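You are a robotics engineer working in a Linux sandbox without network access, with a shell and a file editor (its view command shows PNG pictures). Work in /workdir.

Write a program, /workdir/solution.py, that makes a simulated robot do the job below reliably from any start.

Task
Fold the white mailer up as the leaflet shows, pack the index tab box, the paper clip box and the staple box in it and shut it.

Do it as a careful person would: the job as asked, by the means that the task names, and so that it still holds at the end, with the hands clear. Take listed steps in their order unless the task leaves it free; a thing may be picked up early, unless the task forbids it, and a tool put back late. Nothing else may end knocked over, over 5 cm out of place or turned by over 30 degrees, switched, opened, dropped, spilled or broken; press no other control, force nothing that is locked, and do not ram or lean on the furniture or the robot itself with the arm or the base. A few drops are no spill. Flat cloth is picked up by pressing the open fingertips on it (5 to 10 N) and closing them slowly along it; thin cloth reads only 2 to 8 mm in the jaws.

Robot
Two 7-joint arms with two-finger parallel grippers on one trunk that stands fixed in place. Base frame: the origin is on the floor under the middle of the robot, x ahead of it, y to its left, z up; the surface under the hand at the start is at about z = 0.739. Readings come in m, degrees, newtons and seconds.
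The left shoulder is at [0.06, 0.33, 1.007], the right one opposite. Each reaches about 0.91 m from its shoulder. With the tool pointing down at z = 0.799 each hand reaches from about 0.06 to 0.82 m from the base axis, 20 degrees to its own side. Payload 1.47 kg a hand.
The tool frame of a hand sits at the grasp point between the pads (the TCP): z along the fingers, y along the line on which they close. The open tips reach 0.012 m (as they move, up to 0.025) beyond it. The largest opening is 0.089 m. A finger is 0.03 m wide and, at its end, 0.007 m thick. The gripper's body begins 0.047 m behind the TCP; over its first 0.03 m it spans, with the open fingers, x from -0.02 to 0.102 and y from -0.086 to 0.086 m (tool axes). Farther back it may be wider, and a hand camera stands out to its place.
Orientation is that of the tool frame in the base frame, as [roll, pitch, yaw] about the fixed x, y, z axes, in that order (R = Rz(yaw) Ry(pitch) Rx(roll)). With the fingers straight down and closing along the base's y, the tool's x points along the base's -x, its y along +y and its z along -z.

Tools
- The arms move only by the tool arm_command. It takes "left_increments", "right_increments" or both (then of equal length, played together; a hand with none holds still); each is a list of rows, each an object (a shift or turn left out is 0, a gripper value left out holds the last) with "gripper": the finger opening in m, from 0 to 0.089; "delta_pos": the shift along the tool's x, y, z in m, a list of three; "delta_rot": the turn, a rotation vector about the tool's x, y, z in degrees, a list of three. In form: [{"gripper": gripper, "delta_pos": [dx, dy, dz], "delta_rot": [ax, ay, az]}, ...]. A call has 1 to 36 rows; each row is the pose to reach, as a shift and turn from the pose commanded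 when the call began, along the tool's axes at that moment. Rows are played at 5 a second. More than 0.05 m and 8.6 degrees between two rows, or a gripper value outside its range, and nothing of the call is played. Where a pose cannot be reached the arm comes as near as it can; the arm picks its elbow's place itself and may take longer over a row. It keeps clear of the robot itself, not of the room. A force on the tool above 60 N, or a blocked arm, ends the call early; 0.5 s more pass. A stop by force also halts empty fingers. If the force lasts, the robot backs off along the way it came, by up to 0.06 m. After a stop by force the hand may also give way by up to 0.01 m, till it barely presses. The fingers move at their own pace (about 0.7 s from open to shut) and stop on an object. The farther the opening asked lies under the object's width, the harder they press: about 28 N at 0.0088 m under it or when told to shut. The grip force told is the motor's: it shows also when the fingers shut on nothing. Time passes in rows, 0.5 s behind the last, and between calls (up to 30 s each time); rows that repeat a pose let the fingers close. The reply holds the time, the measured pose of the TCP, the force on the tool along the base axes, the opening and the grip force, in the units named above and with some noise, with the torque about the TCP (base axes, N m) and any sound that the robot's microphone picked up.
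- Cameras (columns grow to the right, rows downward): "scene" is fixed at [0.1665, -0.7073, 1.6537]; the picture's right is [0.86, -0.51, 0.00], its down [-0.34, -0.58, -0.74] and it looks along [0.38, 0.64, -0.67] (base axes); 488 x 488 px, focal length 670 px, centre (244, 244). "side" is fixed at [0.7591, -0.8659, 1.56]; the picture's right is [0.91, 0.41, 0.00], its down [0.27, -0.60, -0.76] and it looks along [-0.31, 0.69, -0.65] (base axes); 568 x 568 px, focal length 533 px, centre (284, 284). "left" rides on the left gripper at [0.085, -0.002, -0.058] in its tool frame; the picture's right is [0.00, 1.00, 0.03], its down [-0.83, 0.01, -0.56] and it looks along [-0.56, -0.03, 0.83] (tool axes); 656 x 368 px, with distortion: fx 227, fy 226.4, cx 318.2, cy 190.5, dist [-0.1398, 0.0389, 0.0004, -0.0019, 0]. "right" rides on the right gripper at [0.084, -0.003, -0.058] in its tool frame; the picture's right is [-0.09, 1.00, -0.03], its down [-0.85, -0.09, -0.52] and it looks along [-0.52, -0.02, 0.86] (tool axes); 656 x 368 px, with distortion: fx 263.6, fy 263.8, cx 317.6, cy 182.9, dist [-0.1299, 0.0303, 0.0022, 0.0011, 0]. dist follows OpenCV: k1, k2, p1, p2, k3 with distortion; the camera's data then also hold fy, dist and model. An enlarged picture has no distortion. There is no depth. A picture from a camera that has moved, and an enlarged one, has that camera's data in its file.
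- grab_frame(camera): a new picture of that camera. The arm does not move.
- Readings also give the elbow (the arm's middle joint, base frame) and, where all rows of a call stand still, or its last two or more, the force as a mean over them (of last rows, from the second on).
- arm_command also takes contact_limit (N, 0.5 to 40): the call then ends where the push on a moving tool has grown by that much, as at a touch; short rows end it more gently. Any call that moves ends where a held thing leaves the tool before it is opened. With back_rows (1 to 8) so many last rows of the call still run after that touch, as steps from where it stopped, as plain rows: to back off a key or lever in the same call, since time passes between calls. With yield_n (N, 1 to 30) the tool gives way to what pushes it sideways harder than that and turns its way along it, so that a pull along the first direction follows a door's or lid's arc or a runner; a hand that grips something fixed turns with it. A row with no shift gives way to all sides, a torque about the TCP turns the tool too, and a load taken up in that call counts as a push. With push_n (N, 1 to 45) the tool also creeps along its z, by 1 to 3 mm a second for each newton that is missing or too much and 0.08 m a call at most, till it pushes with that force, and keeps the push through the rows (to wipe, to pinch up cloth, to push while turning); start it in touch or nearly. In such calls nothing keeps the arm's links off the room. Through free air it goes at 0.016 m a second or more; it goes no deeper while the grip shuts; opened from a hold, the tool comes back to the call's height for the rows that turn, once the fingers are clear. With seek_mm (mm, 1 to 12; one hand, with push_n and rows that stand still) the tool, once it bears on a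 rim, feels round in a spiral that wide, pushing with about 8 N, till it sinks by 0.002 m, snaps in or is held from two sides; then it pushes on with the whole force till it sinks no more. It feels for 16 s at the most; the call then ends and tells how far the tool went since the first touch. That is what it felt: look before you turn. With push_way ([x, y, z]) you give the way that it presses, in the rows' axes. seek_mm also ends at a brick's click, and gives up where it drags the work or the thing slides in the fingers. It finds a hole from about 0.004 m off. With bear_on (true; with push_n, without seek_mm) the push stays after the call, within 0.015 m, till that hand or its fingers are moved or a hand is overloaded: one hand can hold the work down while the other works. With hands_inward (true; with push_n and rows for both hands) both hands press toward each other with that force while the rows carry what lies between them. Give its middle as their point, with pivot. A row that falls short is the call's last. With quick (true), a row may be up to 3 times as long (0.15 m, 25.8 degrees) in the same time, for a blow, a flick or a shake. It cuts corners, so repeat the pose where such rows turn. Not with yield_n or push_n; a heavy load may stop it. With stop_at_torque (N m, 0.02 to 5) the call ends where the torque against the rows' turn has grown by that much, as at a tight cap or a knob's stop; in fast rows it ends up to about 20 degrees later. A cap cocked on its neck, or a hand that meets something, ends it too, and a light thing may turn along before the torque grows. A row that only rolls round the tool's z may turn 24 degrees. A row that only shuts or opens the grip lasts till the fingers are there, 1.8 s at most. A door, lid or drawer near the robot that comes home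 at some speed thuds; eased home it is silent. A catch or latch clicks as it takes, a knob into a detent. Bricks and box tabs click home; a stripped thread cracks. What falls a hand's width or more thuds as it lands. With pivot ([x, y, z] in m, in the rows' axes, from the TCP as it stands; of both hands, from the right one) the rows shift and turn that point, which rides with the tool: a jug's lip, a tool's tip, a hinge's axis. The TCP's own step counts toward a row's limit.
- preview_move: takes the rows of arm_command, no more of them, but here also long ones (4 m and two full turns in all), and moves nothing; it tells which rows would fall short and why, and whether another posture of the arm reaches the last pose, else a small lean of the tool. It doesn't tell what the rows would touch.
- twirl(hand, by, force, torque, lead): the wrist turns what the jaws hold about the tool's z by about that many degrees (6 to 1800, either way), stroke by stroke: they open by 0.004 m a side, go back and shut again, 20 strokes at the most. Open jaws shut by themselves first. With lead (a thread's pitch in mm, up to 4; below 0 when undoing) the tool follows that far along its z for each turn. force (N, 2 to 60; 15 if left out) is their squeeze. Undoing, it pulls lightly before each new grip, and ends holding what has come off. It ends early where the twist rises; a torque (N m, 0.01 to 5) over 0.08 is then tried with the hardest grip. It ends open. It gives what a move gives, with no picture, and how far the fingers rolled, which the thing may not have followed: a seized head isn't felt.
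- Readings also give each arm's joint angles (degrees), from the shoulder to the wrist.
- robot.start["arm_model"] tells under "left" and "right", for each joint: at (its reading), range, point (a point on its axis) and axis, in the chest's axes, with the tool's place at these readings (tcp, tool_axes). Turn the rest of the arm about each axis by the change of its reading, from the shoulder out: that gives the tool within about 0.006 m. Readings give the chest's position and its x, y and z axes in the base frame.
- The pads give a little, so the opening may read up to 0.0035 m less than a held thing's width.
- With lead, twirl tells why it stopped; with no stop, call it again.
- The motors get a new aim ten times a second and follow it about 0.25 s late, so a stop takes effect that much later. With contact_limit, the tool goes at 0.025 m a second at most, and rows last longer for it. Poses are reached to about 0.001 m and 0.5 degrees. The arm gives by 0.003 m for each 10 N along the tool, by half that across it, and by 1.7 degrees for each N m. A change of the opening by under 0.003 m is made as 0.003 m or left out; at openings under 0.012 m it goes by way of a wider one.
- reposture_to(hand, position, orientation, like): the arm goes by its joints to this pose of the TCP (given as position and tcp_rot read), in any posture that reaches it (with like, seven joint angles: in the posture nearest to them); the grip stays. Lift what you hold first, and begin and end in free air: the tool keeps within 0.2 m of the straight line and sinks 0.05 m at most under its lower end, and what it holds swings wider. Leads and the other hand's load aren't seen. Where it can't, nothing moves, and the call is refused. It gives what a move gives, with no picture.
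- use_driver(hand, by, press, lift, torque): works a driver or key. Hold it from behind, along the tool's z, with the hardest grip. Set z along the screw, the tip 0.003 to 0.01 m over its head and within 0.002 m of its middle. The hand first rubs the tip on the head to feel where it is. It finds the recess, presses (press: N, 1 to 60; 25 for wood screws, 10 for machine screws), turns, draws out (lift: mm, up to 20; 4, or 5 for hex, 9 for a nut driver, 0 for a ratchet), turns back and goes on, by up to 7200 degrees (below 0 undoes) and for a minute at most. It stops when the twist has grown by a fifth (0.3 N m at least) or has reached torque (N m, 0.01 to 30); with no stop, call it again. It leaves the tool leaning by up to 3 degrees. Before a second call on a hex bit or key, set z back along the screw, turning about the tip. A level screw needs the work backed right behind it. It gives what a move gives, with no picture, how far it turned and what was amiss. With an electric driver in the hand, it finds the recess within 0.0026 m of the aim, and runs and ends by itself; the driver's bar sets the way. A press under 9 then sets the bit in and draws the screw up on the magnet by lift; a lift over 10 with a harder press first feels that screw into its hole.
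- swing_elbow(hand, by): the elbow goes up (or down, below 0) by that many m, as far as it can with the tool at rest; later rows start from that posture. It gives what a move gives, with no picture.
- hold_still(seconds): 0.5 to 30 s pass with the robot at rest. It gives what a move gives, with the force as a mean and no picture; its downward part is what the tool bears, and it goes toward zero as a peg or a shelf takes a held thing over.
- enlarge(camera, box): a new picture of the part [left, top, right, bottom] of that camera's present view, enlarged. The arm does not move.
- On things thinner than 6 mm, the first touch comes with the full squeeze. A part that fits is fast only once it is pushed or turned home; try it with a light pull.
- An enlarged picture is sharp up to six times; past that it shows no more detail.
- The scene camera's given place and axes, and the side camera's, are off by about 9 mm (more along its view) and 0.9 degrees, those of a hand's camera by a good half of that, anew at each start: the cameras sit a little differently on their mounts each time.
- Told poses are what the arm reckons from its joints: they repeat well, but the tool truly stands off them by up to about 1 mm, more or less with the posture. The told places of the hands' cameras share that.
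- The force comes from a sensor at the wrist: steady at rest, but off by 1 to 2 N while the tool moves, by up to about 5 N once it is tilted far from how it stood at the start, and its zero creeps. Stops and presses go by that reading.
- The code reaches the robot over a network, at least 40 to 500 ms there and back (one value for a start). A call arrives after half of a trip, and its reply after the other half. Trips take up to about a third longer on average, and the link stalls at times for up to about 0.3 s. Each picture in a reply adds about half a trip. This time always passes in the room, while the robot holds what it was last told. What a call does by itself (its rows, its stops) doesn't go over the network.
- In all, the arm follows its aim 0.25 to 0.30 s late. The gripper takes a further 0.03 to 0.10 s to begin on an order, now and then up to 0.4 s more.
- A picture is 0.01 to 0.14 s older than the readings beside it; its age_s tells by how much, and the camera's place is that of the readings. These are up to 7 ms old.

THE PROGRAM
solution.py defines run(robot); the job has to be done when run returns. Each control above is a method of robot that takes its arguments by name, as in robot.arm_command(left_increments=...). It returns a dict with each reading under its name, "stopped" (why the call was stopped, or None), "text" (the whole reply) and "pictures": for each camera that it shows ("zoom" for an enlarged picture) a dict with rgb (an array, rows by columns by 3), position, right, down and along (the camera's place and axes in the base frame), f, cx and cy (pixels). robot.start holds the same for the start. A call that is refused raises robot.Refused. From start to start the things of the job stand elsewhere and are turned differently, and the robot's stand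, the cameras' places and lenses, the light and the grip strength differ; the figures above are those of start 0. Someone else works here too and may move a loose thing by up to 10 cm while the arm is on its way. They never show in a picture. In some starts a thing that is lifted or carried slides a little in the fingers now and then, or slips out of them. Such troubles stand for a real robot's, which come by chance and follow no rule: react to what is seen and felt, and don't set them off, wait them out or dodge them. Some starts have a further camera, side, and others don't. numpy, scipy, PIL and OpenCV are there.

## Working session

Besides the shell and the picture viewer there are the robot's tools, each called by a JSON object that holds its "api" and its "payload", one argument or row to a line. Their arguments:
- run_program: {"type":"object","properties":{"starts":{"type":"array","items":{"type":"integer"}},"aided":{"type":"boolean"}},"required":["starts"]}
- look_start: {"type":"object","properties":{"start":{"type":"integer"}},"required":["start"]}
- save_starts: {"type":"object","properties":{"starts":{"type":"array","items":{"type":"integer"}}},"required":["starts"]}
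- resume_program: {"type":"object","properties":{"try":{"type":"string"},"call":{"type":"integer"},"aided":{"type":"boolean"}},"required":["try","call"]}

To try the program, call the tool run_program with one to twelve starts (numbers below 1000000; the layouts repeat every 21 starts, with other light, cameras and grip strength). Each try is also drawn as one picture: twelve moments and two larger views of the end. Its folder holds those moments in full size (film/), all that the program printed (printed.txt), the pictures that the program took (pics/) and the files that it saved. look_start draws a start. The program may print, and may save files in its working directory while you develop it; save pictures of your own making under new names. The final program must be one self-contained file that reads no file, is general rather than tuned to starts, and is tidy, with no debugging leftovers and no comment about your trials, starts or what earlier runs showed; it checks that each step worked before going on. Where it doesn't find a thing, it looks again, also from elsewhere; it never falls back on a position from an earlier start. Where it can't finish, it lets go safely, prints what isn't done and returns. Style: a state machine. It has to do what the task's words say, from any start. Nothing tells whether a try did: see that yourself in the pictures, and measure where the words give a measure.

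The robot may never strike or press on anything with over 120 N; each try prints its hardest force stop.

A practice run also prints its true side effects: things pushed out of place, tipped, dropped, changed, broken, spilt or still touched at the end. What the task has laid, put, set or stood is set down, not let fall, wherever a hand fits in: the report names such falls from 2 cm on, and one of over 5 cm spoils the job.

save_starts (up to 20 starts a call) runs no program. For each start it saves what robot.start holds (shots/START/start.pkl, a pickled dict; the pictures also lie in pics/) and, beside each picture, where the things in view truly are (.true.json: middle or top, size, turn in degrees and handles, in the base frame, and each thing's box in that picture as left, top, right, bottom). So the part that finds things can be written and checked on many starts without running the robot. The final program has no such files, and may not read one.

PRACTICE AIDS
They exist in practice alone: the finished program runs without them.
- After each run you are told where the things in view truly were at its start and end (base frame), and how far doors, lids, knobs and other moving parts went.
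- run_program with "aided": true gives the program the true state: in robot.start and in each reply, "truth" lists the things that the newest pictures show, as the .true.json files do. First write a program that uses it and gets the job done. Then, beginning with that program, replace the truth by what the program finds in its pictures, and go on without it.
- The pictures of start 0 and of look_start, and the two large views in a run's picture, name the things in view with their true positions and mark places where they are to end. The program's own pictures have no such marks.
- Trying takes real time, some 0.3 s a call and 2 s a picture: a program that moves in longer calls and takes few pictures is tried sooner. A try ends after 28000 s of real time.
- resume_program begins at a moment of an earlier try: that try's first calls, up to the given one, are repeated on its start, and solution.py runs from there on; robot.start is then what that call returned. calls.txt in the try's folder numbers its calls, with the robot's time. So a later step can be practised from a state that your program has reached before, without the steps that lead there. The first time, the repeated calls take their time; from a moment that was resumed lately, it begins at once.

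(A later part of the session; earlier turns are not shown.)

{"api": "resume_program", "payload": {
  "try": "077_start9",
  "call": 234,
  "aided": true
}}

```text
start 9: the program ran to its end; ended at 694 s after 170 calls; force stops 0; side effects: none; picture: runs/078_start9/film.png
truly, at the start (base frame, m): white mailer middle [0.578, -0.143, 0.743], turned 47.0 degrees; index tab box middle [0.784, -0.352, 0.749], turned -36.0 degrees; white mailer inside top [0.575, -0.141, 0.744], turned 47.0 degrees; paper clip box middle [0.814, -0.194, 0.75], turned 1.0 degrees; staple box middle [0.688, 0.257, 0.749], turned 69.0 degrees; white mailer right lid wing middle [0.525, 0.051, 0.743], turned to 0.0 degrees (shut 90.0, open 0.0); white mailer tuck flap middle [0.394, 0.03, 0.743], turned to -0.0 degrees (shut 90.0, open 0.0); white mailer lid middle [0.453, -0.026, 0.743], turned to -0.0 degrees (shut 90.0, open 0.0); white mailer left wall top middle [0.467, -0.261, 0.743], turned to 0.0 degrees (shut 90.0, open 0.0); white mailer left outer wall middle [0.492, -0.235, 0.743], turned to -0.0 degrees (shut 90.0, open 0.0); white mailer right back ear middle [0.594, -0.002, 0.743], turned to 0.0 degrees (shut 90.0, open 0.0); white mailer left inner wall middle [0.443, -0.287, 0.743], turned to 0.0 degrees (shut 90.0, open 0.0); white mailer left back ear middle [0.438, -0.168, 0.743], turned to 0.0 degrees (shut 90.0, open 0.0); white mailer back wall middle [0.515, -0.084, 0.743], turned to -0.0 degrees (shut 90.0, open 0.0); white mailer left front ear middle [0.562, -0.285, 0.743], turned to -0.0 degrees (shut 90.0, open 0.0); white mailer left lid wing middle [0.38, -0.103, 0.743], turned to 0.0 degrees (shut 90.0, open 0.0)
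truly, at the end (base frame, m): white mailer middle [0.443, -0.001, 0.743], turned 89.0 degrees; index tab box middle [0.44, -0.003, 0.752], turned 179.0 degrees; white mailer inside top [0.439, -0.001, 0.744], turned 89.0 degrees; staple box middle [0.44, -0.002, 0.787], turned -1.0 degrees; white mailer left wall top middle [0.442, -0.091, 0.807], turned to 93.7 degrees (shut 90.0, open 0.0); white mailer right wall top middle [0.444, 0.089, 0.807], turned to 92.5 degrees (shut 90.0, open 0.0); white mailer left front ear middle [0.473, -0.091, 0.774], turned to 89.5 degrees (shut 90.0, open 0.0); white mailer right front ear middle [0.475, 0.089, 0.774], turned to 89.5 degrees (shut 90.0, open 0.0); white mailer left outer wall middle [0.442, -0.094, 0.775], turned to 89.6 degrees (shut 90.0, open 0.0); white mailer right outer wall middle [0.444, 0.093, 0.775], turned to 89.6 degrees (shut 90.0, open 0.0); white mailer left inner wall middle [0.443, -0.087, 0.775], turned to 85.7 degrees (shut 90.0, open 0.0); white mailer left lid wing middle [0.441, -0.083, 0.781], turned to 89.1 degrees (shut 90.0, open 0.0); white mailer right inner wall middle [0.444, 0.085, 0.775], turned to 86.9 degrees (shut 90.0, open 0.0); white mailer right lid wing middle [0.443, 0.081, 0.781], turned to 89.1 degrees (shut 90.0, open 0.0); white mailer left back ear middle [0.413, -0.091, 0.773], turned to 89.5 degrees (shut 90.0, open 0.0); white mailer right back ear middle [0.415, 0.089, 0.773], turned to 89.5 degrees (shut 90.0, open 0.0)
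truly, parts that move: white mailer right lid wing turns from 90 (shut) to 0 (open) degrees: 0 at the start, -0.4 to 97 on the way, 89.1 at the end; white mailer tuck flap turns from 90 (shut) to 0 (open) degrees: -0 at the start, -0.8 to 112.5 on the way, 88.2 at the end; white mailer lid turns from 90 (shut) to 0 (open) degrees: -0 at the start, -0 to 91.4 on the way, 91.4 at the end; white mailer left wall top turns from 90 (shut) to 0 (open) degrees: 0 at the start, 0 to 99.4 on the way, 93.7 at the end; white mailer left outer wall turns from 90 (shut) to 0 (open) degrees: -0 at the start, -0.1 to 90.4 on the way, 89.6 at the end; white mailer right back ear turns from 90 (shut) to 0 (open) degrees: 0 at the start, 0 to 90.1 on the way, 89.5 at the end; white mailer left inner wall turns from 90 (shut) to 0 (open) degrees: 0 at the start, 0 to 108.4 on the way, 85.7 at the end; white mailer left back ear turns from 90 (shut) to 0 (open) degrees: 0 at the start, 0 to 94.8 on the way, 89.5 at the end
```

```bash
cd /workdir && cut -c1-170 runs/078_start9/log.txt | sed -n '/raise_side/,$p' | grep -v -E "feel_desk| pry"; tail -3 runs/077_start9/calls.txt | cut -c1-100
```

```text
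#258 t=423 raise_side R(-271.2 -13.7 31.2) F(-0 -0 -0)  | back=88
#259 t=429 raise_side R(-94.7 -14.1 91.1) F(-1 -1 -0)  | r-=6 i-=24 o-=86
  look2 0.77 err(0.1 -0.4 0.2) fe+=82/90 be+=79/90 r+=102/94
  check o-=85 err(0.1 -0.4 0.2) fe+=82/90
#262 t=434 lock_side R(-68.9 -15.4 61.6) F(-0 -0 5)  | r-=93 i-=28 o-=89
#263 t=437 lock_side R(-43.8 -14.8 57.0) F(0 -0 2)  | r-=83 o-=82
#264 t=439 lock_side R(-76.4 -14.5 72.0) F(2 -0 3) o73.6/1  | r-=78 fe-=88 be-=88 i-=36 o-=80
#265 t=440 lock_side R(-79.7 -14.3 49.0) F(0 -1 1) o73.1  | r-=80 i-=33
#266 t=442 lock_side R(-82.6 -15.9 25.4) F(-2 0 8) o25.5/2  | r-=99 fe-=90 be-=90 i-=59 o-=90
#267 t=443 lock_side R(-79.1 -11.9 9.1) F(1 -1 1) o34.0  |
#268 t=444 lock_side R(-86.4 -12.0 9.1) F(3 1 3) o19.1/21  | r-=77 i-=94
#269 t=446 lock_side R(-84.9 -12.4 8.5) F(0 -0 0) o23.2  | r-=75 i-=96
#270 t=447 lock_side R(-90.9 -12.2 8.6) F(-2 -0 2) o9.2/21  | r-=72 i-=108
#271 t=448 lock_side R(-89.8 -12.1 8.5) F(0 -0 1) o13.1  | r-=77 i-=102
#272 t=450 lock_side R(-81.9 -12.4 15.2) F(0 -0 0) o49.7  |
#273 t=451 lock_side R(-82.7 -11.9 82.9) F(0 -0 1) o49.7  |
#274 t=453 lock_side R(-87.8 -11.7 71.3) F(1 -0 1)  |
#275 t=456 lock_side R(-87.4 -11.3 67.2) F(1 1 29) heard: click, click | r-=95 i-=86
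#276 t=457 lock_side R(-88.1 -12.6 85.6) F(0 0 1)  |
#277 t=458 lift_off L(87.2 -13.6 97.3) F(-0 -0 0)  |
== place the tray call 277 t=458
#278 t=461 approach L(90.4 -12.2 90.0) F(-1 0 0) o34.7 R(-210.2 -70.5 119.9) F(-0 -1 -1)  |
  look3 0.79 err(0.9 -0.2 -0.5) fe+=82/90 be+=98/90
#281 t=465 place_tray L(90.1 -12.3 39.4) F(-0 0 0) o9.7/20  | front=89
#282 t=468 place_tray L(89.7 -12.1 90.4) F(-1 0 0) o34.7  | x=449 y=-1 yaw=90
#283 t=470 place_tray L(209.5 -69.2 120.2) F(-0 -0 0)  |
  look4 0.82 err(0.0 0.6 -0.4) fe+=96/90 i+=91/87
== pack the index tab box call 285 t=470
#286 t=475 rise L(211.0 -69.4 261.9) F(-1 0 0) R(-240.4 -185.5 262.4) F(-1 -0 -0)  |
#287 t=477 hover_over L(420.8 71.6 234.3) F(-0 0 0)  |
#288 t=481 unwind R(-341.0 -249.9 285.2) F(0 -0 0)  |
#289 t=482 unwind R(-340.4 -249.1 290.2) F(0 -0 1) o68.3  |
#290 t=485 hover_over R(-340.4 -329.6 59.4) F(-0 -0 0) o68.3  |
  box5 index True 0.95 785 -353 741 err(0.5 -0.8) -0.2 size -0.4 -0.5 -1.0
#292 t=487 pick_up R(-341.7 -329.1 34.1) F(0 -0 0) o68.3  |
#293 t=490 pick_up R(-342.6 -328.3 10.1) F(-0 -0 0) o68.3  |
#294 t=491 pick_up R(-342.8 -328.5 6.0) F(-0 -0 0) o48.3  |
#295 t=493 pick_up R(-342.9 -328.5 6.1) F(-0 -0 0) o48.1  |
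#296 t=495 pick_up R(-342.9 -328.5 5.9) F(-0 -0 0) o47.6/2  |
#297 t=497 pick_up R(-343.0 -328.5 6.0) F(-0 -0 1) o47.6/4  |
#298 t=498 pick_up R(-342.9 -327.9 40.3) F(-0 -0 -0) o47.6/4  | ind(784 -352 784 y-36 t0)
#299 t=504 pack R(-1.1 -40.9 84.6) F(0 -0 -0) o47.6/4  | ind(478 -1 828 y180 t0)
  look6 0.74 err(0.4 -1.9 -0.4) i+=92/87 fe-=72/90
#302 t=507 pack R(-0.7 -13.9 80.5) F(0 -0 0) o47.6/3  | ind(451 -3 824 y180 t0)
#303 t=511 pack R(-1.0 -7.2 16.4) F(0 -0 -0) o47.6/3  | ind(445 -3 760 y180 t0)
#304 t=512 set_down R(-0.8 -7.4 16.5) F(1 -0 0) o47.6/3  |
#305 t=514 set_down R(-0.5 -7.6 8.9) F(0 -0 0) o47.6/4 stopped in row 8 (right hand): TOUCH | ind(445 -3 753 y180 t0)
#306 t=515 set_down R(-0.6 -7.8 10.7) F(0 -0 1) o58.4  |
#307 t=517 pack R(-1.0 -33.8 118.0) F(0 0 0) o58.4  |
  look7 0.77 err(0.3 -2.1 -0.4) fe+=80/90 be+=96/90 fe-=69/90 be-=72/90
  box7 index True 0.94 445 -4 744 err(0.4 -0.6) -0.4 size -0.3 -0.4 -1.0
#310 t=521 pack R(0.1 -114.7 167.9) F(0 0 0) o58.4  |
== pack the paper clip box call 310 t=521
#311 t=523 rise L(423.0 72.2 256.8) F(-0 0 -0) R(0.3 -114.7 258.4) F(0 -0 0) o58.4  |
#312 t=524 hover_over L(422.6 72.4 235.0) F(-0 0 0)  |
#313 t=527 unwind R(-423.5 -177.2 287.2) F(0 0 0) o58.4  |
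#314 t=529 unwind R(-426.5 -176.4 290.9) F(0 -0 0) o70.4  |
#315 t=532 hover_over R(-438.4 -258.1 62.2) F(0 -0 1) o70.4  |
  box8 paper True 0.95 691 -441 741 err(-0.3 -0.5) -0.3 size -0.8 -0.9 0.0
#317 t=534 pick_up R(-439.9 -255.7 32.2) F(1 0 -0) o70.4  |
#318 t=536 pick_up R(-440.1 -255.9 10.0) F(0 0 1) o70.4  |
#319 t=538 pick_up R(-439.9 -255.9 6.2) F(0 0 0) o49.2  |
#320 t=540 pick_up R(-439.9 -255.9 6.1) F(0 0 0) o48.8/1  |
#321 t=546 pick_up R(-440.0 -255.8 6.0) F(0 -0 0) o48.8/2  |
#322 t=548 pick_up R(-440.4 -256.0 41.6) F(0 0 -0) o48.8/2  | pap(691 -440 785 y-19 t0)
#323 t=553 pack R(-0.6 -41.8 84.5) F(0 -0 0) o48.8/2  | pap(479 -3 828 y0 t0)
  look9 0.82 err(0.3 -1.7 -0.4) fe+=81/90
#326 t=556 pack R(-0.7 -14.4 80.2) F(0 -0 0) o48.8/2  | pap(451 -2 824 y0 t0)
#327 t=559 pack R(-1.1 -7.6 31.6) F(0 0 -0) o48.8/1  | pap(445 -3 775 y0 t0)
#328 t=560 set_down R(-0.8 -7.9 31.5) F(0 -0 0) o48.8/2  |
#329 t=562 set_down R(-0.9 -8.1 25.4) F(0 -0 0) o48.8/2 stopped in row 7 (right hand): TOUCH | pap(445 -3 770 y0 t0)
#330 t=564 set_down R(-0.9 -8.3 27.5) F(0 -0 1) o59.6  |
#331 t=565 pack R(0.1 -33.1 117.8) F(0 -0 0) o59.6  |
  look10 0.79 err(0.3 -1.9 -0.4) fe+=83/90 fe-=70/90 be-=71/90
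  box10 paper True 0.95 444 -3 760 err(-1.0 -0.5) -0.4 size 0.3 -0.1 0.0
#334 t=569 pack R(-0.0 -114.4 167.7) F(0 -0 1) o59.6  |
== pack the staple box call 334 t=569
#335 t=571 rise L(422.2 73.1 255.9) F(-0 0 0) R(0.8 -114.2 260.1) F(0 0 1) o59.6  |
#336 t=574 hover_over R(-416.8 65.8 236.4) F(0 0 0)  |
#337 t=577 unwind L(278.0 -202.0 285.9) F(-0 0 0)  |
#338 t=579 unwind L(278.6 -201.2 289.7) F(-0 0 0) o60.0  |
#339 t=581 hover_over L(275.7 -240.2 59.8) F(-0 0 0) o60.0  |
  box11 stapl True 0.98 688 258 741 err(-0.4 0.8) 0.4 size -1.1 -0.5 -1.0
#341 t=583 pick_up L(273.5 -240.8 31.4) F(-0 0 -0) o60.0  |
#342 t=586 pick_up L(273.5 -240.6 8.2) F(-0 0 0) o60.0  |
#343 t=587 pick_up L(273.2 -240.4 5.1) F(-0 0 0) o40.0  |
#344 t=589 pick_up L(273.2 -240.4 5.1) F(-1 0 0) o39.1  |
#345 t=591 pick_up L(273.2 -240.3 6.0) F(-0 0 0) o39.1/1  |
#346 t=592 pick_up L(273.1 -240.6 6.1) F(-0 0 0) o38.9/4  |
#347 t=594 pick_up L(273.7 -239.7 40.5) F(-0 0 -1) o38.9/4  | sta(687 258 784 y69 t0)
#348 t=598 pack L(0.3 -41.0 83.7) F(-0 -0 -0) o38.9/4  | sta(479 -3 827 y0 t0)
  look12 0.79 err(0.1 -0.1 -0.2) fe+=77/90 fe-=83/90
#351 t=601 pack L(0.5 -11.9 79.8) F(-0 -0 -1) o38.9/4  | sta(450 -1 823 y0 t0)
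#352 t=603 pack L(0.3 -4.9 48.5) F(-0 0 -1) o38.9/4  | sta(443 -1 792 y0 t0)
#353 t=604 set_down L(-0.3 -5.2 49.4) F(-0 0 -0) o38.9/3  |
#354 t=606 set_down L(-0.0 -5.1 43.3) F(-0 1 1) o38.9/4 stopped in row 7 (left hand): TOUCH | sta(443 -2 787 y0 t0)
#355 t=608 set_down L(-0.0 -5.2 44.5) F(-0 0 0) o48.8  |
#356 t=609 pack L(0.9 -31.5 117.9) F(-0 0 -0) o48.8  |
  look13 0.79 err(-0.3 0.2 -0.2) fe+=69/90 be+=69/90 fe-=71/90
  box13 stapl True 0.97 442 -1 778 err(-1.0 1.4) -0.2 size -0.9 -0.4 -1.0
#359 t=613 pack L(-1.0 -112.1 166.2) F(-1 0 0) o48.8  |
== fold the wings call 359 t=613
#360 t=615 rise L(-1.4 -112.1 256.7) F(-0 0 0) o48.8 R(-418.5 67.0 256.9) F(0 -0 0)  |
#361 t=617 turn_hands L(260.6 -111.5 257.8) F(-1 0 0) o48.8 R(-419.1 67.8 256.7) F(-0 -0 0)  |
#362 t=618 unwind L(261.4 -79.8 256.9) F(-0 0 0) o48.8  |
#363 t=619 unwind L(260.4 -79.7 255.8) F(-1 0 0)  |
#364 t=621 unwind R(-258.0 -80.6 255.4) F(0 0 1)  |
#365 t=622 unwind R(-260.5 -80.6 256.3) F(0 -0 1)  |
#366 t=624 approach L(209.7 -70.1 120.5) F(-0 0 0) R(-209.8 -68.3 119.6) F(-0 -0 -0)  |
  look14 0.84 err(-0.8 -0.1 -0.4) be+=95/90 be-=100/90
#369 t=630 fold_wings L(118.1 50.9 178.9) F(-1 0 0) o40.0 R(-118.9 51.9 178.4) F(0 -1 1) o40.0  |
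#370 t=632 fold_wings L(118.5 53.0 132.4) F(-1 0 0) o2.8/18 R(-118.2 53.3 132.6) F(1 -0 1) o2.8/18  |
#371 t=635 fold_wings L(78.5 16.9 131.1) F(0 0 0) o2.8/18 R(-78.1 17.3 131.5) F(-0 -1 1) o2.8/18  | x=447 w+=97 w-=97 ind(444 -2 752 y180 t0)
#372 t=638 fold_wings L(78.8 -16.3 90.9) F(-0 -1 0) o2.8/18 R(-78.0 -16.5 91.4) F(0 1 2) o2.8/18  | lid=42 ind(442 -2 753 y180 t0) pap(443 -2 770 y-1 t0)
== tuck the flap in call 372 t=638
#373 t=640 off_wing R(-161.4 -42.3 121.1) F(1 0 1) o16.1  | x=445 w-=88
#374 t=644 tuck_in R(-100.7 -37.1 168.7) F(-2 -1 -1) o49.9  | sta(441 -1 787 y-1 t0)
  look15 0.81 err(2.7 0.1 0.7) 
#377 t=648 tuck_in R(-57.3 -36.8 168.8) F(-1 -1 -1) o3.2/18  | ind(440 -3 754 y179 t1) pap(441 -3 771 y-2 t1) sta(440 -2 788 y-1 t1)
#378 t=652 off_wing L(160.5 -42.3 120.8) F(-0 0 0) o16.1  | w+=88 lid=39 ind(442 -3 753 y179 t0) pap(443 -3 770 y-1 t0) sta(442 -2 787 y-1 t0)
#379 t=656 tuck_in L(9.7 1.9 149.4) F(-1 0 0) o84.9  | x=447 back=91 tuck=2
#380 t=657 tuck_in L(8.7 -8.5 140.5) F(-1 1 2) o84.9  |
#381 t=660 tuck_in L(9.5 -14.4 119.8) F(-1 0 0) o70.4 R(-57.0 -42.7 126.5) F(-1 -0 -0) o3.2/18  | tuck=80
#382 t=662 tuck_in L(10.4 -16.3 115.8) F(-0 0 0) o70.4  | x=445
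#383 t=663 tuck_in R(-57.5 -42.5 126.7) F(-1 -0 -1) o14.0  | tuck=76
#384 t=664 tuck_in R(-99.2 -42.4 126.7) F(-1 -0 -1) o14.0  | lid=41
#385 t=667 tuck_in R(-92.5 -13.4 84.0) F(-0 -0 -1)  | ind(440 -3 752 y179 t0) pap(441 -3 770 y-1 t0) sta(440 -2 787 y-1 t0)
  look16 0.77 err(-0.8 0.1 0.4) fe+=79/90 be+=79/90 fe-=109/90 r-=100/94
#388 t=671 tuck_in R(-88.5 -14.7 74.4) F(-1 0 -0)  | x=443
#389 t=672 tuck_in R(-89.1 -14.7 69.7) F(-1 -1 13)  |
#390 t=674 tuck_in L(10.3 -12.9 99.8) F(1 -2 3) o54.7/1  | lid=48 tuck=112
  look17 0.79 err(0.2 -0.4 0.3) fe+=101/90 be+=80/90 r-=99/94
#393 t=677 tuck_in L(10.4 -21.8 87.3) F(1 -1 6) o50.8/5  | lid=58 tuck=110
#394 t=680 tuck_in L(10.5 -33.7 123.3) F(-1 0 0) o55.7  | tuck=106
  look18 0.81 err(-0.5 0.2 0.3) fe+=107/90 be+=80/90 r-=98/94 w-=98/88
== press the lid home call 396 t=680
#397 t=683 press_lid L(0.4 -2.2 127.9) F(-1 0 -0)  |
#398 t=685 press_lid L(0.4 -30.0 67.3) F(-0 1 3)  | lid=89 tuck=91
#399 t=687 press_lid L(0.1 -29.8 63.7) F(1 3 8)  | lid=91 tuck=88
#400 t=688 press_lid L(50.1 -29.9 118.5) F(-0 -0 0)  |
#401 t=690 lift_off R(-88.9 -14.4 99.0) F(-0 -0 -1)  |
#402 t=693 press_lid L(209.5 -69.9 120.3) F(-1 -0 0) R(-210.2 -70.9 120.3) F(-0 -1 -1)  |
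  look19 0.87 err(1.1 0.2 0.3) fe+=100/90
  check lid=90 err(1.1 0.2 0.3) 
== END
== time 693 real 419 cpu 24
283 467.4 s arm_command
284 470.2 s arm_command
285 471.3 s arm_command
```

View /workdir/runs/078_start9/film.png

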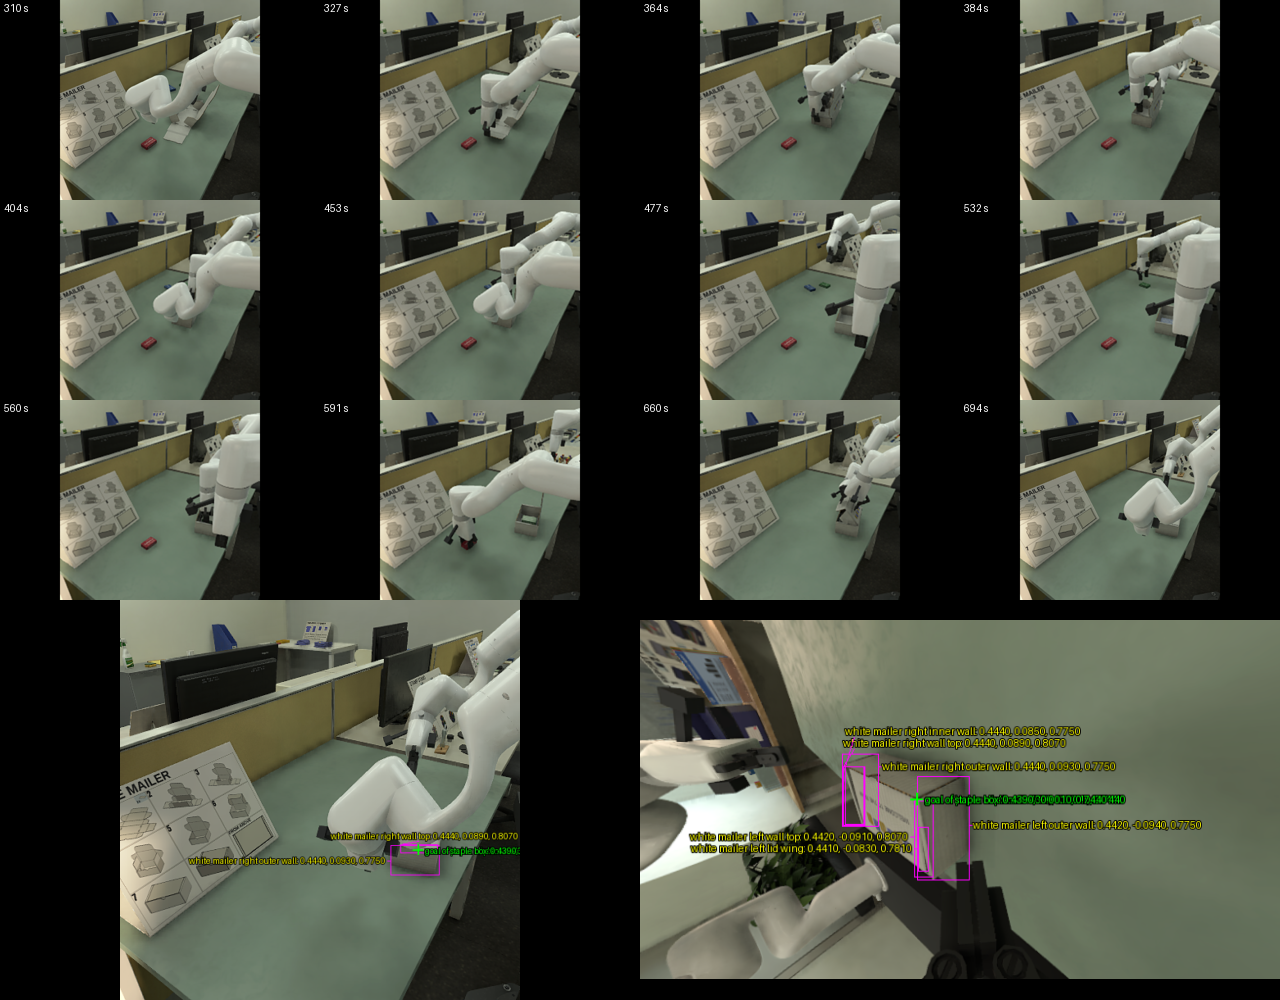

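```bash
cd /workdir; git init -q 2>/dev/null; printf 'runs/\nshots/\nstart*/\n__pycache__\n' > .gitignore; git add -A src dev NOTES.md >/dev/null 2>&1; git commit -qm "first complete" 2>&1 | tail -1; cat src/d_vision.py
```

```text
bash: line 447: git: command not found


# ---------------------------------------------------------------- seeing

class View:
    """A picture from a hand's camera, with the poses of both hands at that moment."""

    def __init__(self, picture, errors, hands):
        self.picture, self.errors, self.hands = picture, errors, hands
        rgb = picture['rgb'].astype(np.float32) + 6
        red, green, blue = cv2.split(np.log(cv2.GaussianBlur(rgb, (0, 0), 1.2)))
        self.colour = np.dstack([red - green, blue - green, green])
        self.desk, self.tints = None, {}
        level = cv2.GaussianBlur(rgb.mean(axis=2), (0, 0), 12) + 15
        self.tone = np.dstack([cv2.GaussianBlur(rgb[..., ::2], (0, 0), 0.6) / level[..., None],
                               1.5 * (red - green)])

    def camera(self):
        R = np.column_stack([self.picture[axis] for axis in ('right', 'down', 'along')])
        return self.picture['position'] + R @ self.errors[:3] + self.errors[6:], R @ from_rotvec(self.errors[3:6])

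    def project(self, points):
        eye, R = self.camera()
        local = (points - eye) @ R
        x, y = np.moveaxis(local[..., :2] / np.maximum(local[..., 2:], 1e-3), -1, 0)
        k1, k2, p1, p2, k3 = self.picture.get('dist', np.zeros(5))
        r2 = np.minimum(x * x + y * y, 6)
        k = 1 + r2 * (k1 + r2 * (k2 + r2 * k3))
        x, y = x * k + 2 * p1 * x * y + p2 * (r2 + 2 * x * x), y * k + 2 * p2 * x * y + p1 * (r2 + 2 * y * y)
        return np.stack([self.picture['cx'] + self.picture['f'] * x,
                         self.picture['cy'] + self.picture.get('fy', self.picture['f']) * y], axis=-1) - 0.5

    def shows(self, points):
        """Which points lie in the picture and behind no hand."""
        pixels, eye = self.project(points), self.camera()[0]
        shown = ((pixels > 3) & (pixels < np.array(self.tone.shape[1::-1]) - 4)).all(axis=-1)
        for p, R, g in self.hands:
            start, ray = (eye - p) @ R, (points[shown] - eye) @ R + 1e-12
            clear = np.ones(len(ray), bool)
            for low, high in hand_blocks(g):
                a, b = (low - start) / ray, (high - start) / ray
                clear &= np.maximum(np.minimum(a, b).max(axis=1), 0) > np.minimum(np.maximum(a, b).min(axis=1), 1)
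            shown[shown] = clear
        return shown

    @staticmethod
    def sample(image, pixels):
        return cv2.remap(image, pixels.astype(np.float32), None, cv2.INTER_LINEAR, borderMode=cv2.BORDER_REPLICATE)

    def slope(self, pixels, across):
        return self.sample(self.tone, pixels + 0.9 * across) - self.sample(self.tone, pixels - 0.9 * across)

    def against_desk(self, mailer):
        """The picture's colour less that of the desk round the mailer."""
        if self.desk is None:
            x, y = np.mgrid[0.3:0.85:0.015, -0.36:0.45:0.015].reshape(2, -1)
            points = np.c_[x, y, np.full_like(x, mailer['z'])]
            points = points[self.shows(points) & ~mailer.hides(points, self.camera()[0])]
            colours = self.sample(self.colour, self.project(points)[None]) if len(points) > 30 else self.colour
            self.desk = np.median(colours, axis=(0, 1))
        return self.colour - self.desk

    def tint(self, name, mailer):
        """How much each pixel has of a small box's colour."""
        if name not in self.tints:
            self.tints[name] = self.against_desk(mailer)[..., :2] @ np.float32(BOX_HUES[name])
        return self.tints[name]


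class Tracing:
    """A thing's visible edges, laid over a view."""

    def __init__(self, thing, view, behind=None, **options):
        eye = view.camera()[0]
        seen, ways, near, far = thing.sight(eye, **options)
        seen[seen] = view.shows(near[seen])
        if behind:
            seen[seen] = ~behind.hides(near[seen], eye)
        apart = norm(view.project(near[seen] + ways[seen] * SPACING) - view.project(near[seen]))
        seen[seen] = np.diff(np.cumsum(apart) // 4, prepend=0) > 0
        self.view, self.seen, self.count = view, seen, seen.sum()
        self.points = near[seen]
        self.pixels = view.project(self.points)
        self.across = unit((view.project(self.points + ways[seen] * 1e-4) - self.pixels)[:, ::-1] * (1, -1))
        width = np.sum((view.project(far[seen]) - self.pixels) * self.across, axis=1)
        self.across[width < 0] *= -1
        self.width = abs(width)[:, None]

    def strength(self, pixels):
        """How strongly each edge point shows at its row of pixels. A cut face is a dark band."""
        across = self.across[:, None]
        near = self.view.slope(pixels, across)
        far = self.view.slope(pixels + across * self.width[..., None], across)
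        band = np.maximum(-near[..., 1], 0) + np.maximum(far[..., 1], 0)
        return np.where(self.width > 1, band, norm(near))

    def profile(self, reach):
        offsets = np.arange(-reach, reach + 0.01, 0.25)
        return offsets, self.strength(self.pixels[:, None] + offsets[:, None] * self.across[:, None])


class Silhouette(Tracing):
    """A small box's outline: its colour has to end there."""

    def __init__(self, box, view, behind):
        super().__init__(box, view, behind)
        self.tint = view.tint(box.name, behind)

    def strength(self, pixels):
        across = self.across[:, None]
        inside, outside, *beyond = (self.view.sample(self.tint, pixels + by * across) for by in (-1.2, 1.2, 4, 7, 11))
        edge = 0.4 * norm(self.view.slope(pixels, across)) + np.maximum(inside - outside, 0)
        return edge * np.clip(1.5 - np.max(beyond, axis=0) / 0.14, 0, 1)


def trace(thing, views, **options):
    kind = Silhouette if isinstance(thing, SmallBox) else Tracing
    return [tracing for tracing in (kind(thing, view, **options) for view in views) if tracing.count]


def belief(strength):
    return strength ** 2 / (strength ** 2 + 0.09 ** 2)


def support(thing, views, reach=1, **options):
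    """For each visible edge point, from 0 to 1, how clearly the pictures show it there."""
    return np.concatenate([[]] + [belief(tracing.profile(reach)[1].max(axis=1))
                                  for tracing in trace(thing, views, **options)])


def agreement(thing, views, **options):
    """The share of the visible edges that the pictures confirm; low if few are visible."""
    beliefs = support(thing, views, **options)
    return beliefs.sum() / max(len(beliefs), 20)


def fit(thing, views, doubts, reaches=(6, 3, 1.5), errors=(), **options):
    """Draw a thing's edges onto those in the pictures. doubts: how far off each figure may be."""
    unknowns = [(thing.state, key, doubt) for key, doubt in doubts.items()]
    unknowns += [(each, i, doubt) for each in errors for i, doubt in enumerate([0.005] * 3 + [0.6] * 3 + [0.0012] * 2)]
    moved = np.zeros(len(unknowns))
    for reach in reaches:
        tracings = trace(thing, views, **options)
        if not tracings:
            return

        def positions():
            points = thing.edges()[0]
            return np.concatenate([np.sum(t.view.project(points[t.seen]) * t.across, axis=1) for t in tracings])

        misses, weights = [], []
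        for tracing in tracings:
            offsets, strength = tracing.profile(reach)
            best = np.argmax(strength * (1 - 0.3 * (offsets / max(reach, 4)) ** 2), axis=1)
            misses += list(offsets[best])
            weights += list(belief(strength.max(axis=1)) * (abs(offsets[best]) < reach))
        here, columns = positions(), []
        for holder, key, doubt in unknowns:
            holder[key] += doubt / 1000
            columns.append((positions() - here) * 1000)
            holder[key] -= doubt / 1000
        J, step = np.transpose(columns), np.zeros(len(unknowns))
        for scale in np.linspace(reach, max(reach / 4, 0.5), 8):
            weighted = J.T * (np.array(weights) / (1 + ((misses - J @ step) / scale) ** 2) / (4 * scale) ** 2)
            step = np.linalg.solve(weighted @ J + np.eye(len(step)), weighted @ misses - moved)
        moved += step
        for (holder, key, doubt), by in zip(unknowns, step):
            holder[key] += doubt * by


def search(thing, views, shift, turn, step, **options):
    """The thing, moved to the likeliest of the places on a grid about it."""
    shifts = np.array([(x, y, 0) for x, y in product(np.arange(-shift, shift + 1e-6, step), repeat=2)])
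    radius = np.median(norm(thing.outline() - thing.origin[:2]))
    turns = np.linspace(-turn, turn, 2 * int(np.radians(turn) * radius / step) + 3)
    scores = np.zeros((len(turns), len(shifts)))
    for tracing in trace(thing, views, **options):
        for score, angle in zip(scores, turns):
            points = thing.origin + (tracing.points - thing.origin) @ rot(UP, angle).T
            score += belief(tracing.strength(tracing.view.project(points[:, None] + shifts))).sum(axis=0)
    i, j = np.unravel_index(scores.argmax(), scores.shape)
    return thing.altered(dict(x=thing['x'] + shifts[j, 0], y=thing['y'] + shifts[j, 1], yaw=thing['yaw'] + turns[i]))


class Plan:
    """A level grid over the desk on which pictures are laid out."""

    def __init__(self, z, step):
        self.step = step
        x, y = np.meshgrid(np.arange(0.1, 1.1, step), np.arange(-0.8, 0.8, step))
        self.points = np.dstack([x, y, np.full_like(x, z)])

    def place(self, cell):
        return self.points[0, 0] + np.r_[cell, 0] * self.step

    def cells(self, points):
        return np.round((points[..., :2] - self.points[0, 0, :2]) / self.step).astype(int)

    def read(self, layer, points):
        column, row = np.clip(self.cells(points), 0, np.array(layer.shape[::-1]) - 1).T
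        return layer[row, column]

    def distance_to(self, outlines):
        """For each cell, how far it is from the nearest hull of these sets of points."""
        free = np.ones(self.points.shape[:2], np.uint8)
        for outline in outlines:
            cv2.fillConvexPoly(free, cv2.convexHull(self.cells(outline)), 0)
        return cv2.distanceTransform(free, cv2.DIST_L2, 5) * self.step

    def lay_out(self, view, image):
        return view.sample(image, view.project(self.points)), view.shows(self.points)


def find_blank(views, z):
    """The flat blank, at the place and turn where its outline best parts bright from dark."""
    plan, slopes = Plan(z, 0.006), 0
    for view in views:
        red, shown = plan.lay_out(view, np.log(cv2.blur(view.picture['rgb'][..., 0] + np.float32(20), (3, 3))))
        slope = np.gradient(cv2.GaussianBlur(red, (0, 0), 1.2))[::-1]
        slopes = slopes + shown * np.array(slope) / (np.hypot(*slope) + 0.04)
    points, ways = (np.concatenate([panel.cut[i] for panel in PANELS.values()]) for i in (0, 1))
    found = []
    for yaw in range(0, 360, 3):
        column, row = np.round(points @ rot(UP, yaw).T / plan.step).astype(int).T[:2] + 50
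        score = 0
        for slope, inwards in zip(slopes, rot(UP, yaw + 90) @ ways.T):
            kernel = np.zeros((101, 101), np.float32)
            np.add.at(kernel, (row, column), inwards)
            score = score + cv2.filter2D(slope, -1, kernel, borderType=cv2.BORDER_CONSTANT)
        _, best, _, cell = cv2.minMaxLoc(score)
        found.append((best, *plan.place(cell), yaw))
    return Mailer(*max(found)[1:])


def scan_fold(mailer, views, name, span):
    """A panel's fold angle, from its own edges and those of the panels that hang on it."""
    panels = [name]
    for other, panel in PANELS.items():
        panels += [other] * (panel.parent in panels)

    def score(angle):
        beliefs = support(mailer.altered({name: angle}), views, 2, only=panels)
        return np.sum(beliefs - 0.5) - 0.1 * abs(angle - mailer[name])

    return max((angle for angle in mailer[name] + np.arange(-span, span + 1, 2) if -30 < angle < 130), key=score)


def find_mailer(known, views, unsure):
    """The mailer as these views show it, sought ever farther from its last place."""
    guesses = []
    for grid in (0, 0, 1), (0.021, 8, 0.003), (0.11, 24, 0.005):
        found = search(known, views, *grid)
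        folded = [name for name in PANELS if abs(known[name]) > 3 or name in unsure or known[PANELS[name].parent or name] > 3]
        fit(found, views, dict(x=0.003, y=0.003, yaw=2), (6, 3))
        for name in folded:
            if name in unsure or agreement(found, views, only=[name]) < 0.7:
                found.state[name] = scan_fold(found, views, name, 100 if name in unsure else 20)
        fit(found, views, {'x': 0.003, 'y': 0.003, 'yaw': 2, **dict.fromkeys(folded, 3)})
        guesses.append((agreement(found, views), -grid[0], found))
        if guesses[-1][0] > 0.7:
            break
    return max(guesses)[2]


def sureness(box, views, mailer):
    """From 0 to 1: the pictures show the box's outline, and its colour within."""
    tracings = [tracing for tracing in trace(box, views, behind=mailer) if tracing.count > 15]
    colours = [np.percentile(t.view.sample(t.tint, (t.pixels - 3 * t.across)[None]), 75) for t in tracings]
    return agreement(box, views, behind=mailer) * min(1, max(colours, default=0) / 0.15) * (abs(box['scale'] - 1) < 0.15)


def find_box(known, views, mailer):
    """The likeliest place of a small box."""
    plan, spots = Plan(known['z'] + 0.012, 0.005), []
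    for view in views:
        laid = np.multiply(*plan.lay_out(view, np.clip(view.tint(known.name, mailer), 0, 0.3)))
        blobs = cv2.GaussianBlur(laid, (0, 0), 2.5) - 1.3 * cv2.GaussianBlur(laid, (0, 0), 9)
        for _ in range(2):
            _, peak, _, cell = cv2.minMaxLoc(blobs)
            cv2.circle(blobs, cell, 12, 0, -1)
            spots.append((peak, plan.place(cell), view))
    guesses = [known.altered({})]
    for peak, (x, y, _), view in sorted(spots, key=lambda spot: -spot[0])[:4]:
        tried = [search(known.altered(dict(x=x, y=y, yaw=yaw, scale=scale)), [view], 0.021, 12, 0.003, behind=mailer)
                 for yaw, scale in product(range(0, 180, 30), (0.95, 1.04))]
        guesses += sorted(tried, key=lambda box: agreement(box, [view], behind=mailer))[-2:]
    for box in guesses:
        fit(box, views, dict(x=0.005, y=0.005, yaw=6, scale=0.05), behind=mailer)
    return max(guesses, key=lambda box: sureness(box, views, mailer))


def desk_margin(plan, views, mailer, boxes):
    """For each cell, how far it is from the desk's rim and from all that is no part of the job."""
    votes = 0
    for view in views:
        colour, shown = plan.lay_out(view, view.against_desk(mailer))
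        even = cv2.morphologyEx(colour[..., 2], cv2.MORPH_GRADIENT, np.ones((3, 3))) < 0.3
        bare = even & (norm(colour[..., :2] * (1.5, 1)) < 0.17) & (abs(colour[..., 2] - 0.15) < 0.8)
        votes = votes + shown * np.where(bare, 1, -1)
    desk = (votes > 0) | (plan.distance_to(thing.outline() for thing in [mailer, *boxes]) < 0.015)
    labels = cv2.connectedComponents(cv2.morphologyEx(desk.astype(np.uint8), cv2.MORPH_OPEN, np.ones((5, 5))))[1]
    desk = binary_fill_holes(labels == plan.read(labels, mailer.origin))
    return cv2.distanceTransform(desk.astype(np.uint8), cv2.DIST_L2, 5) * plan.step
```

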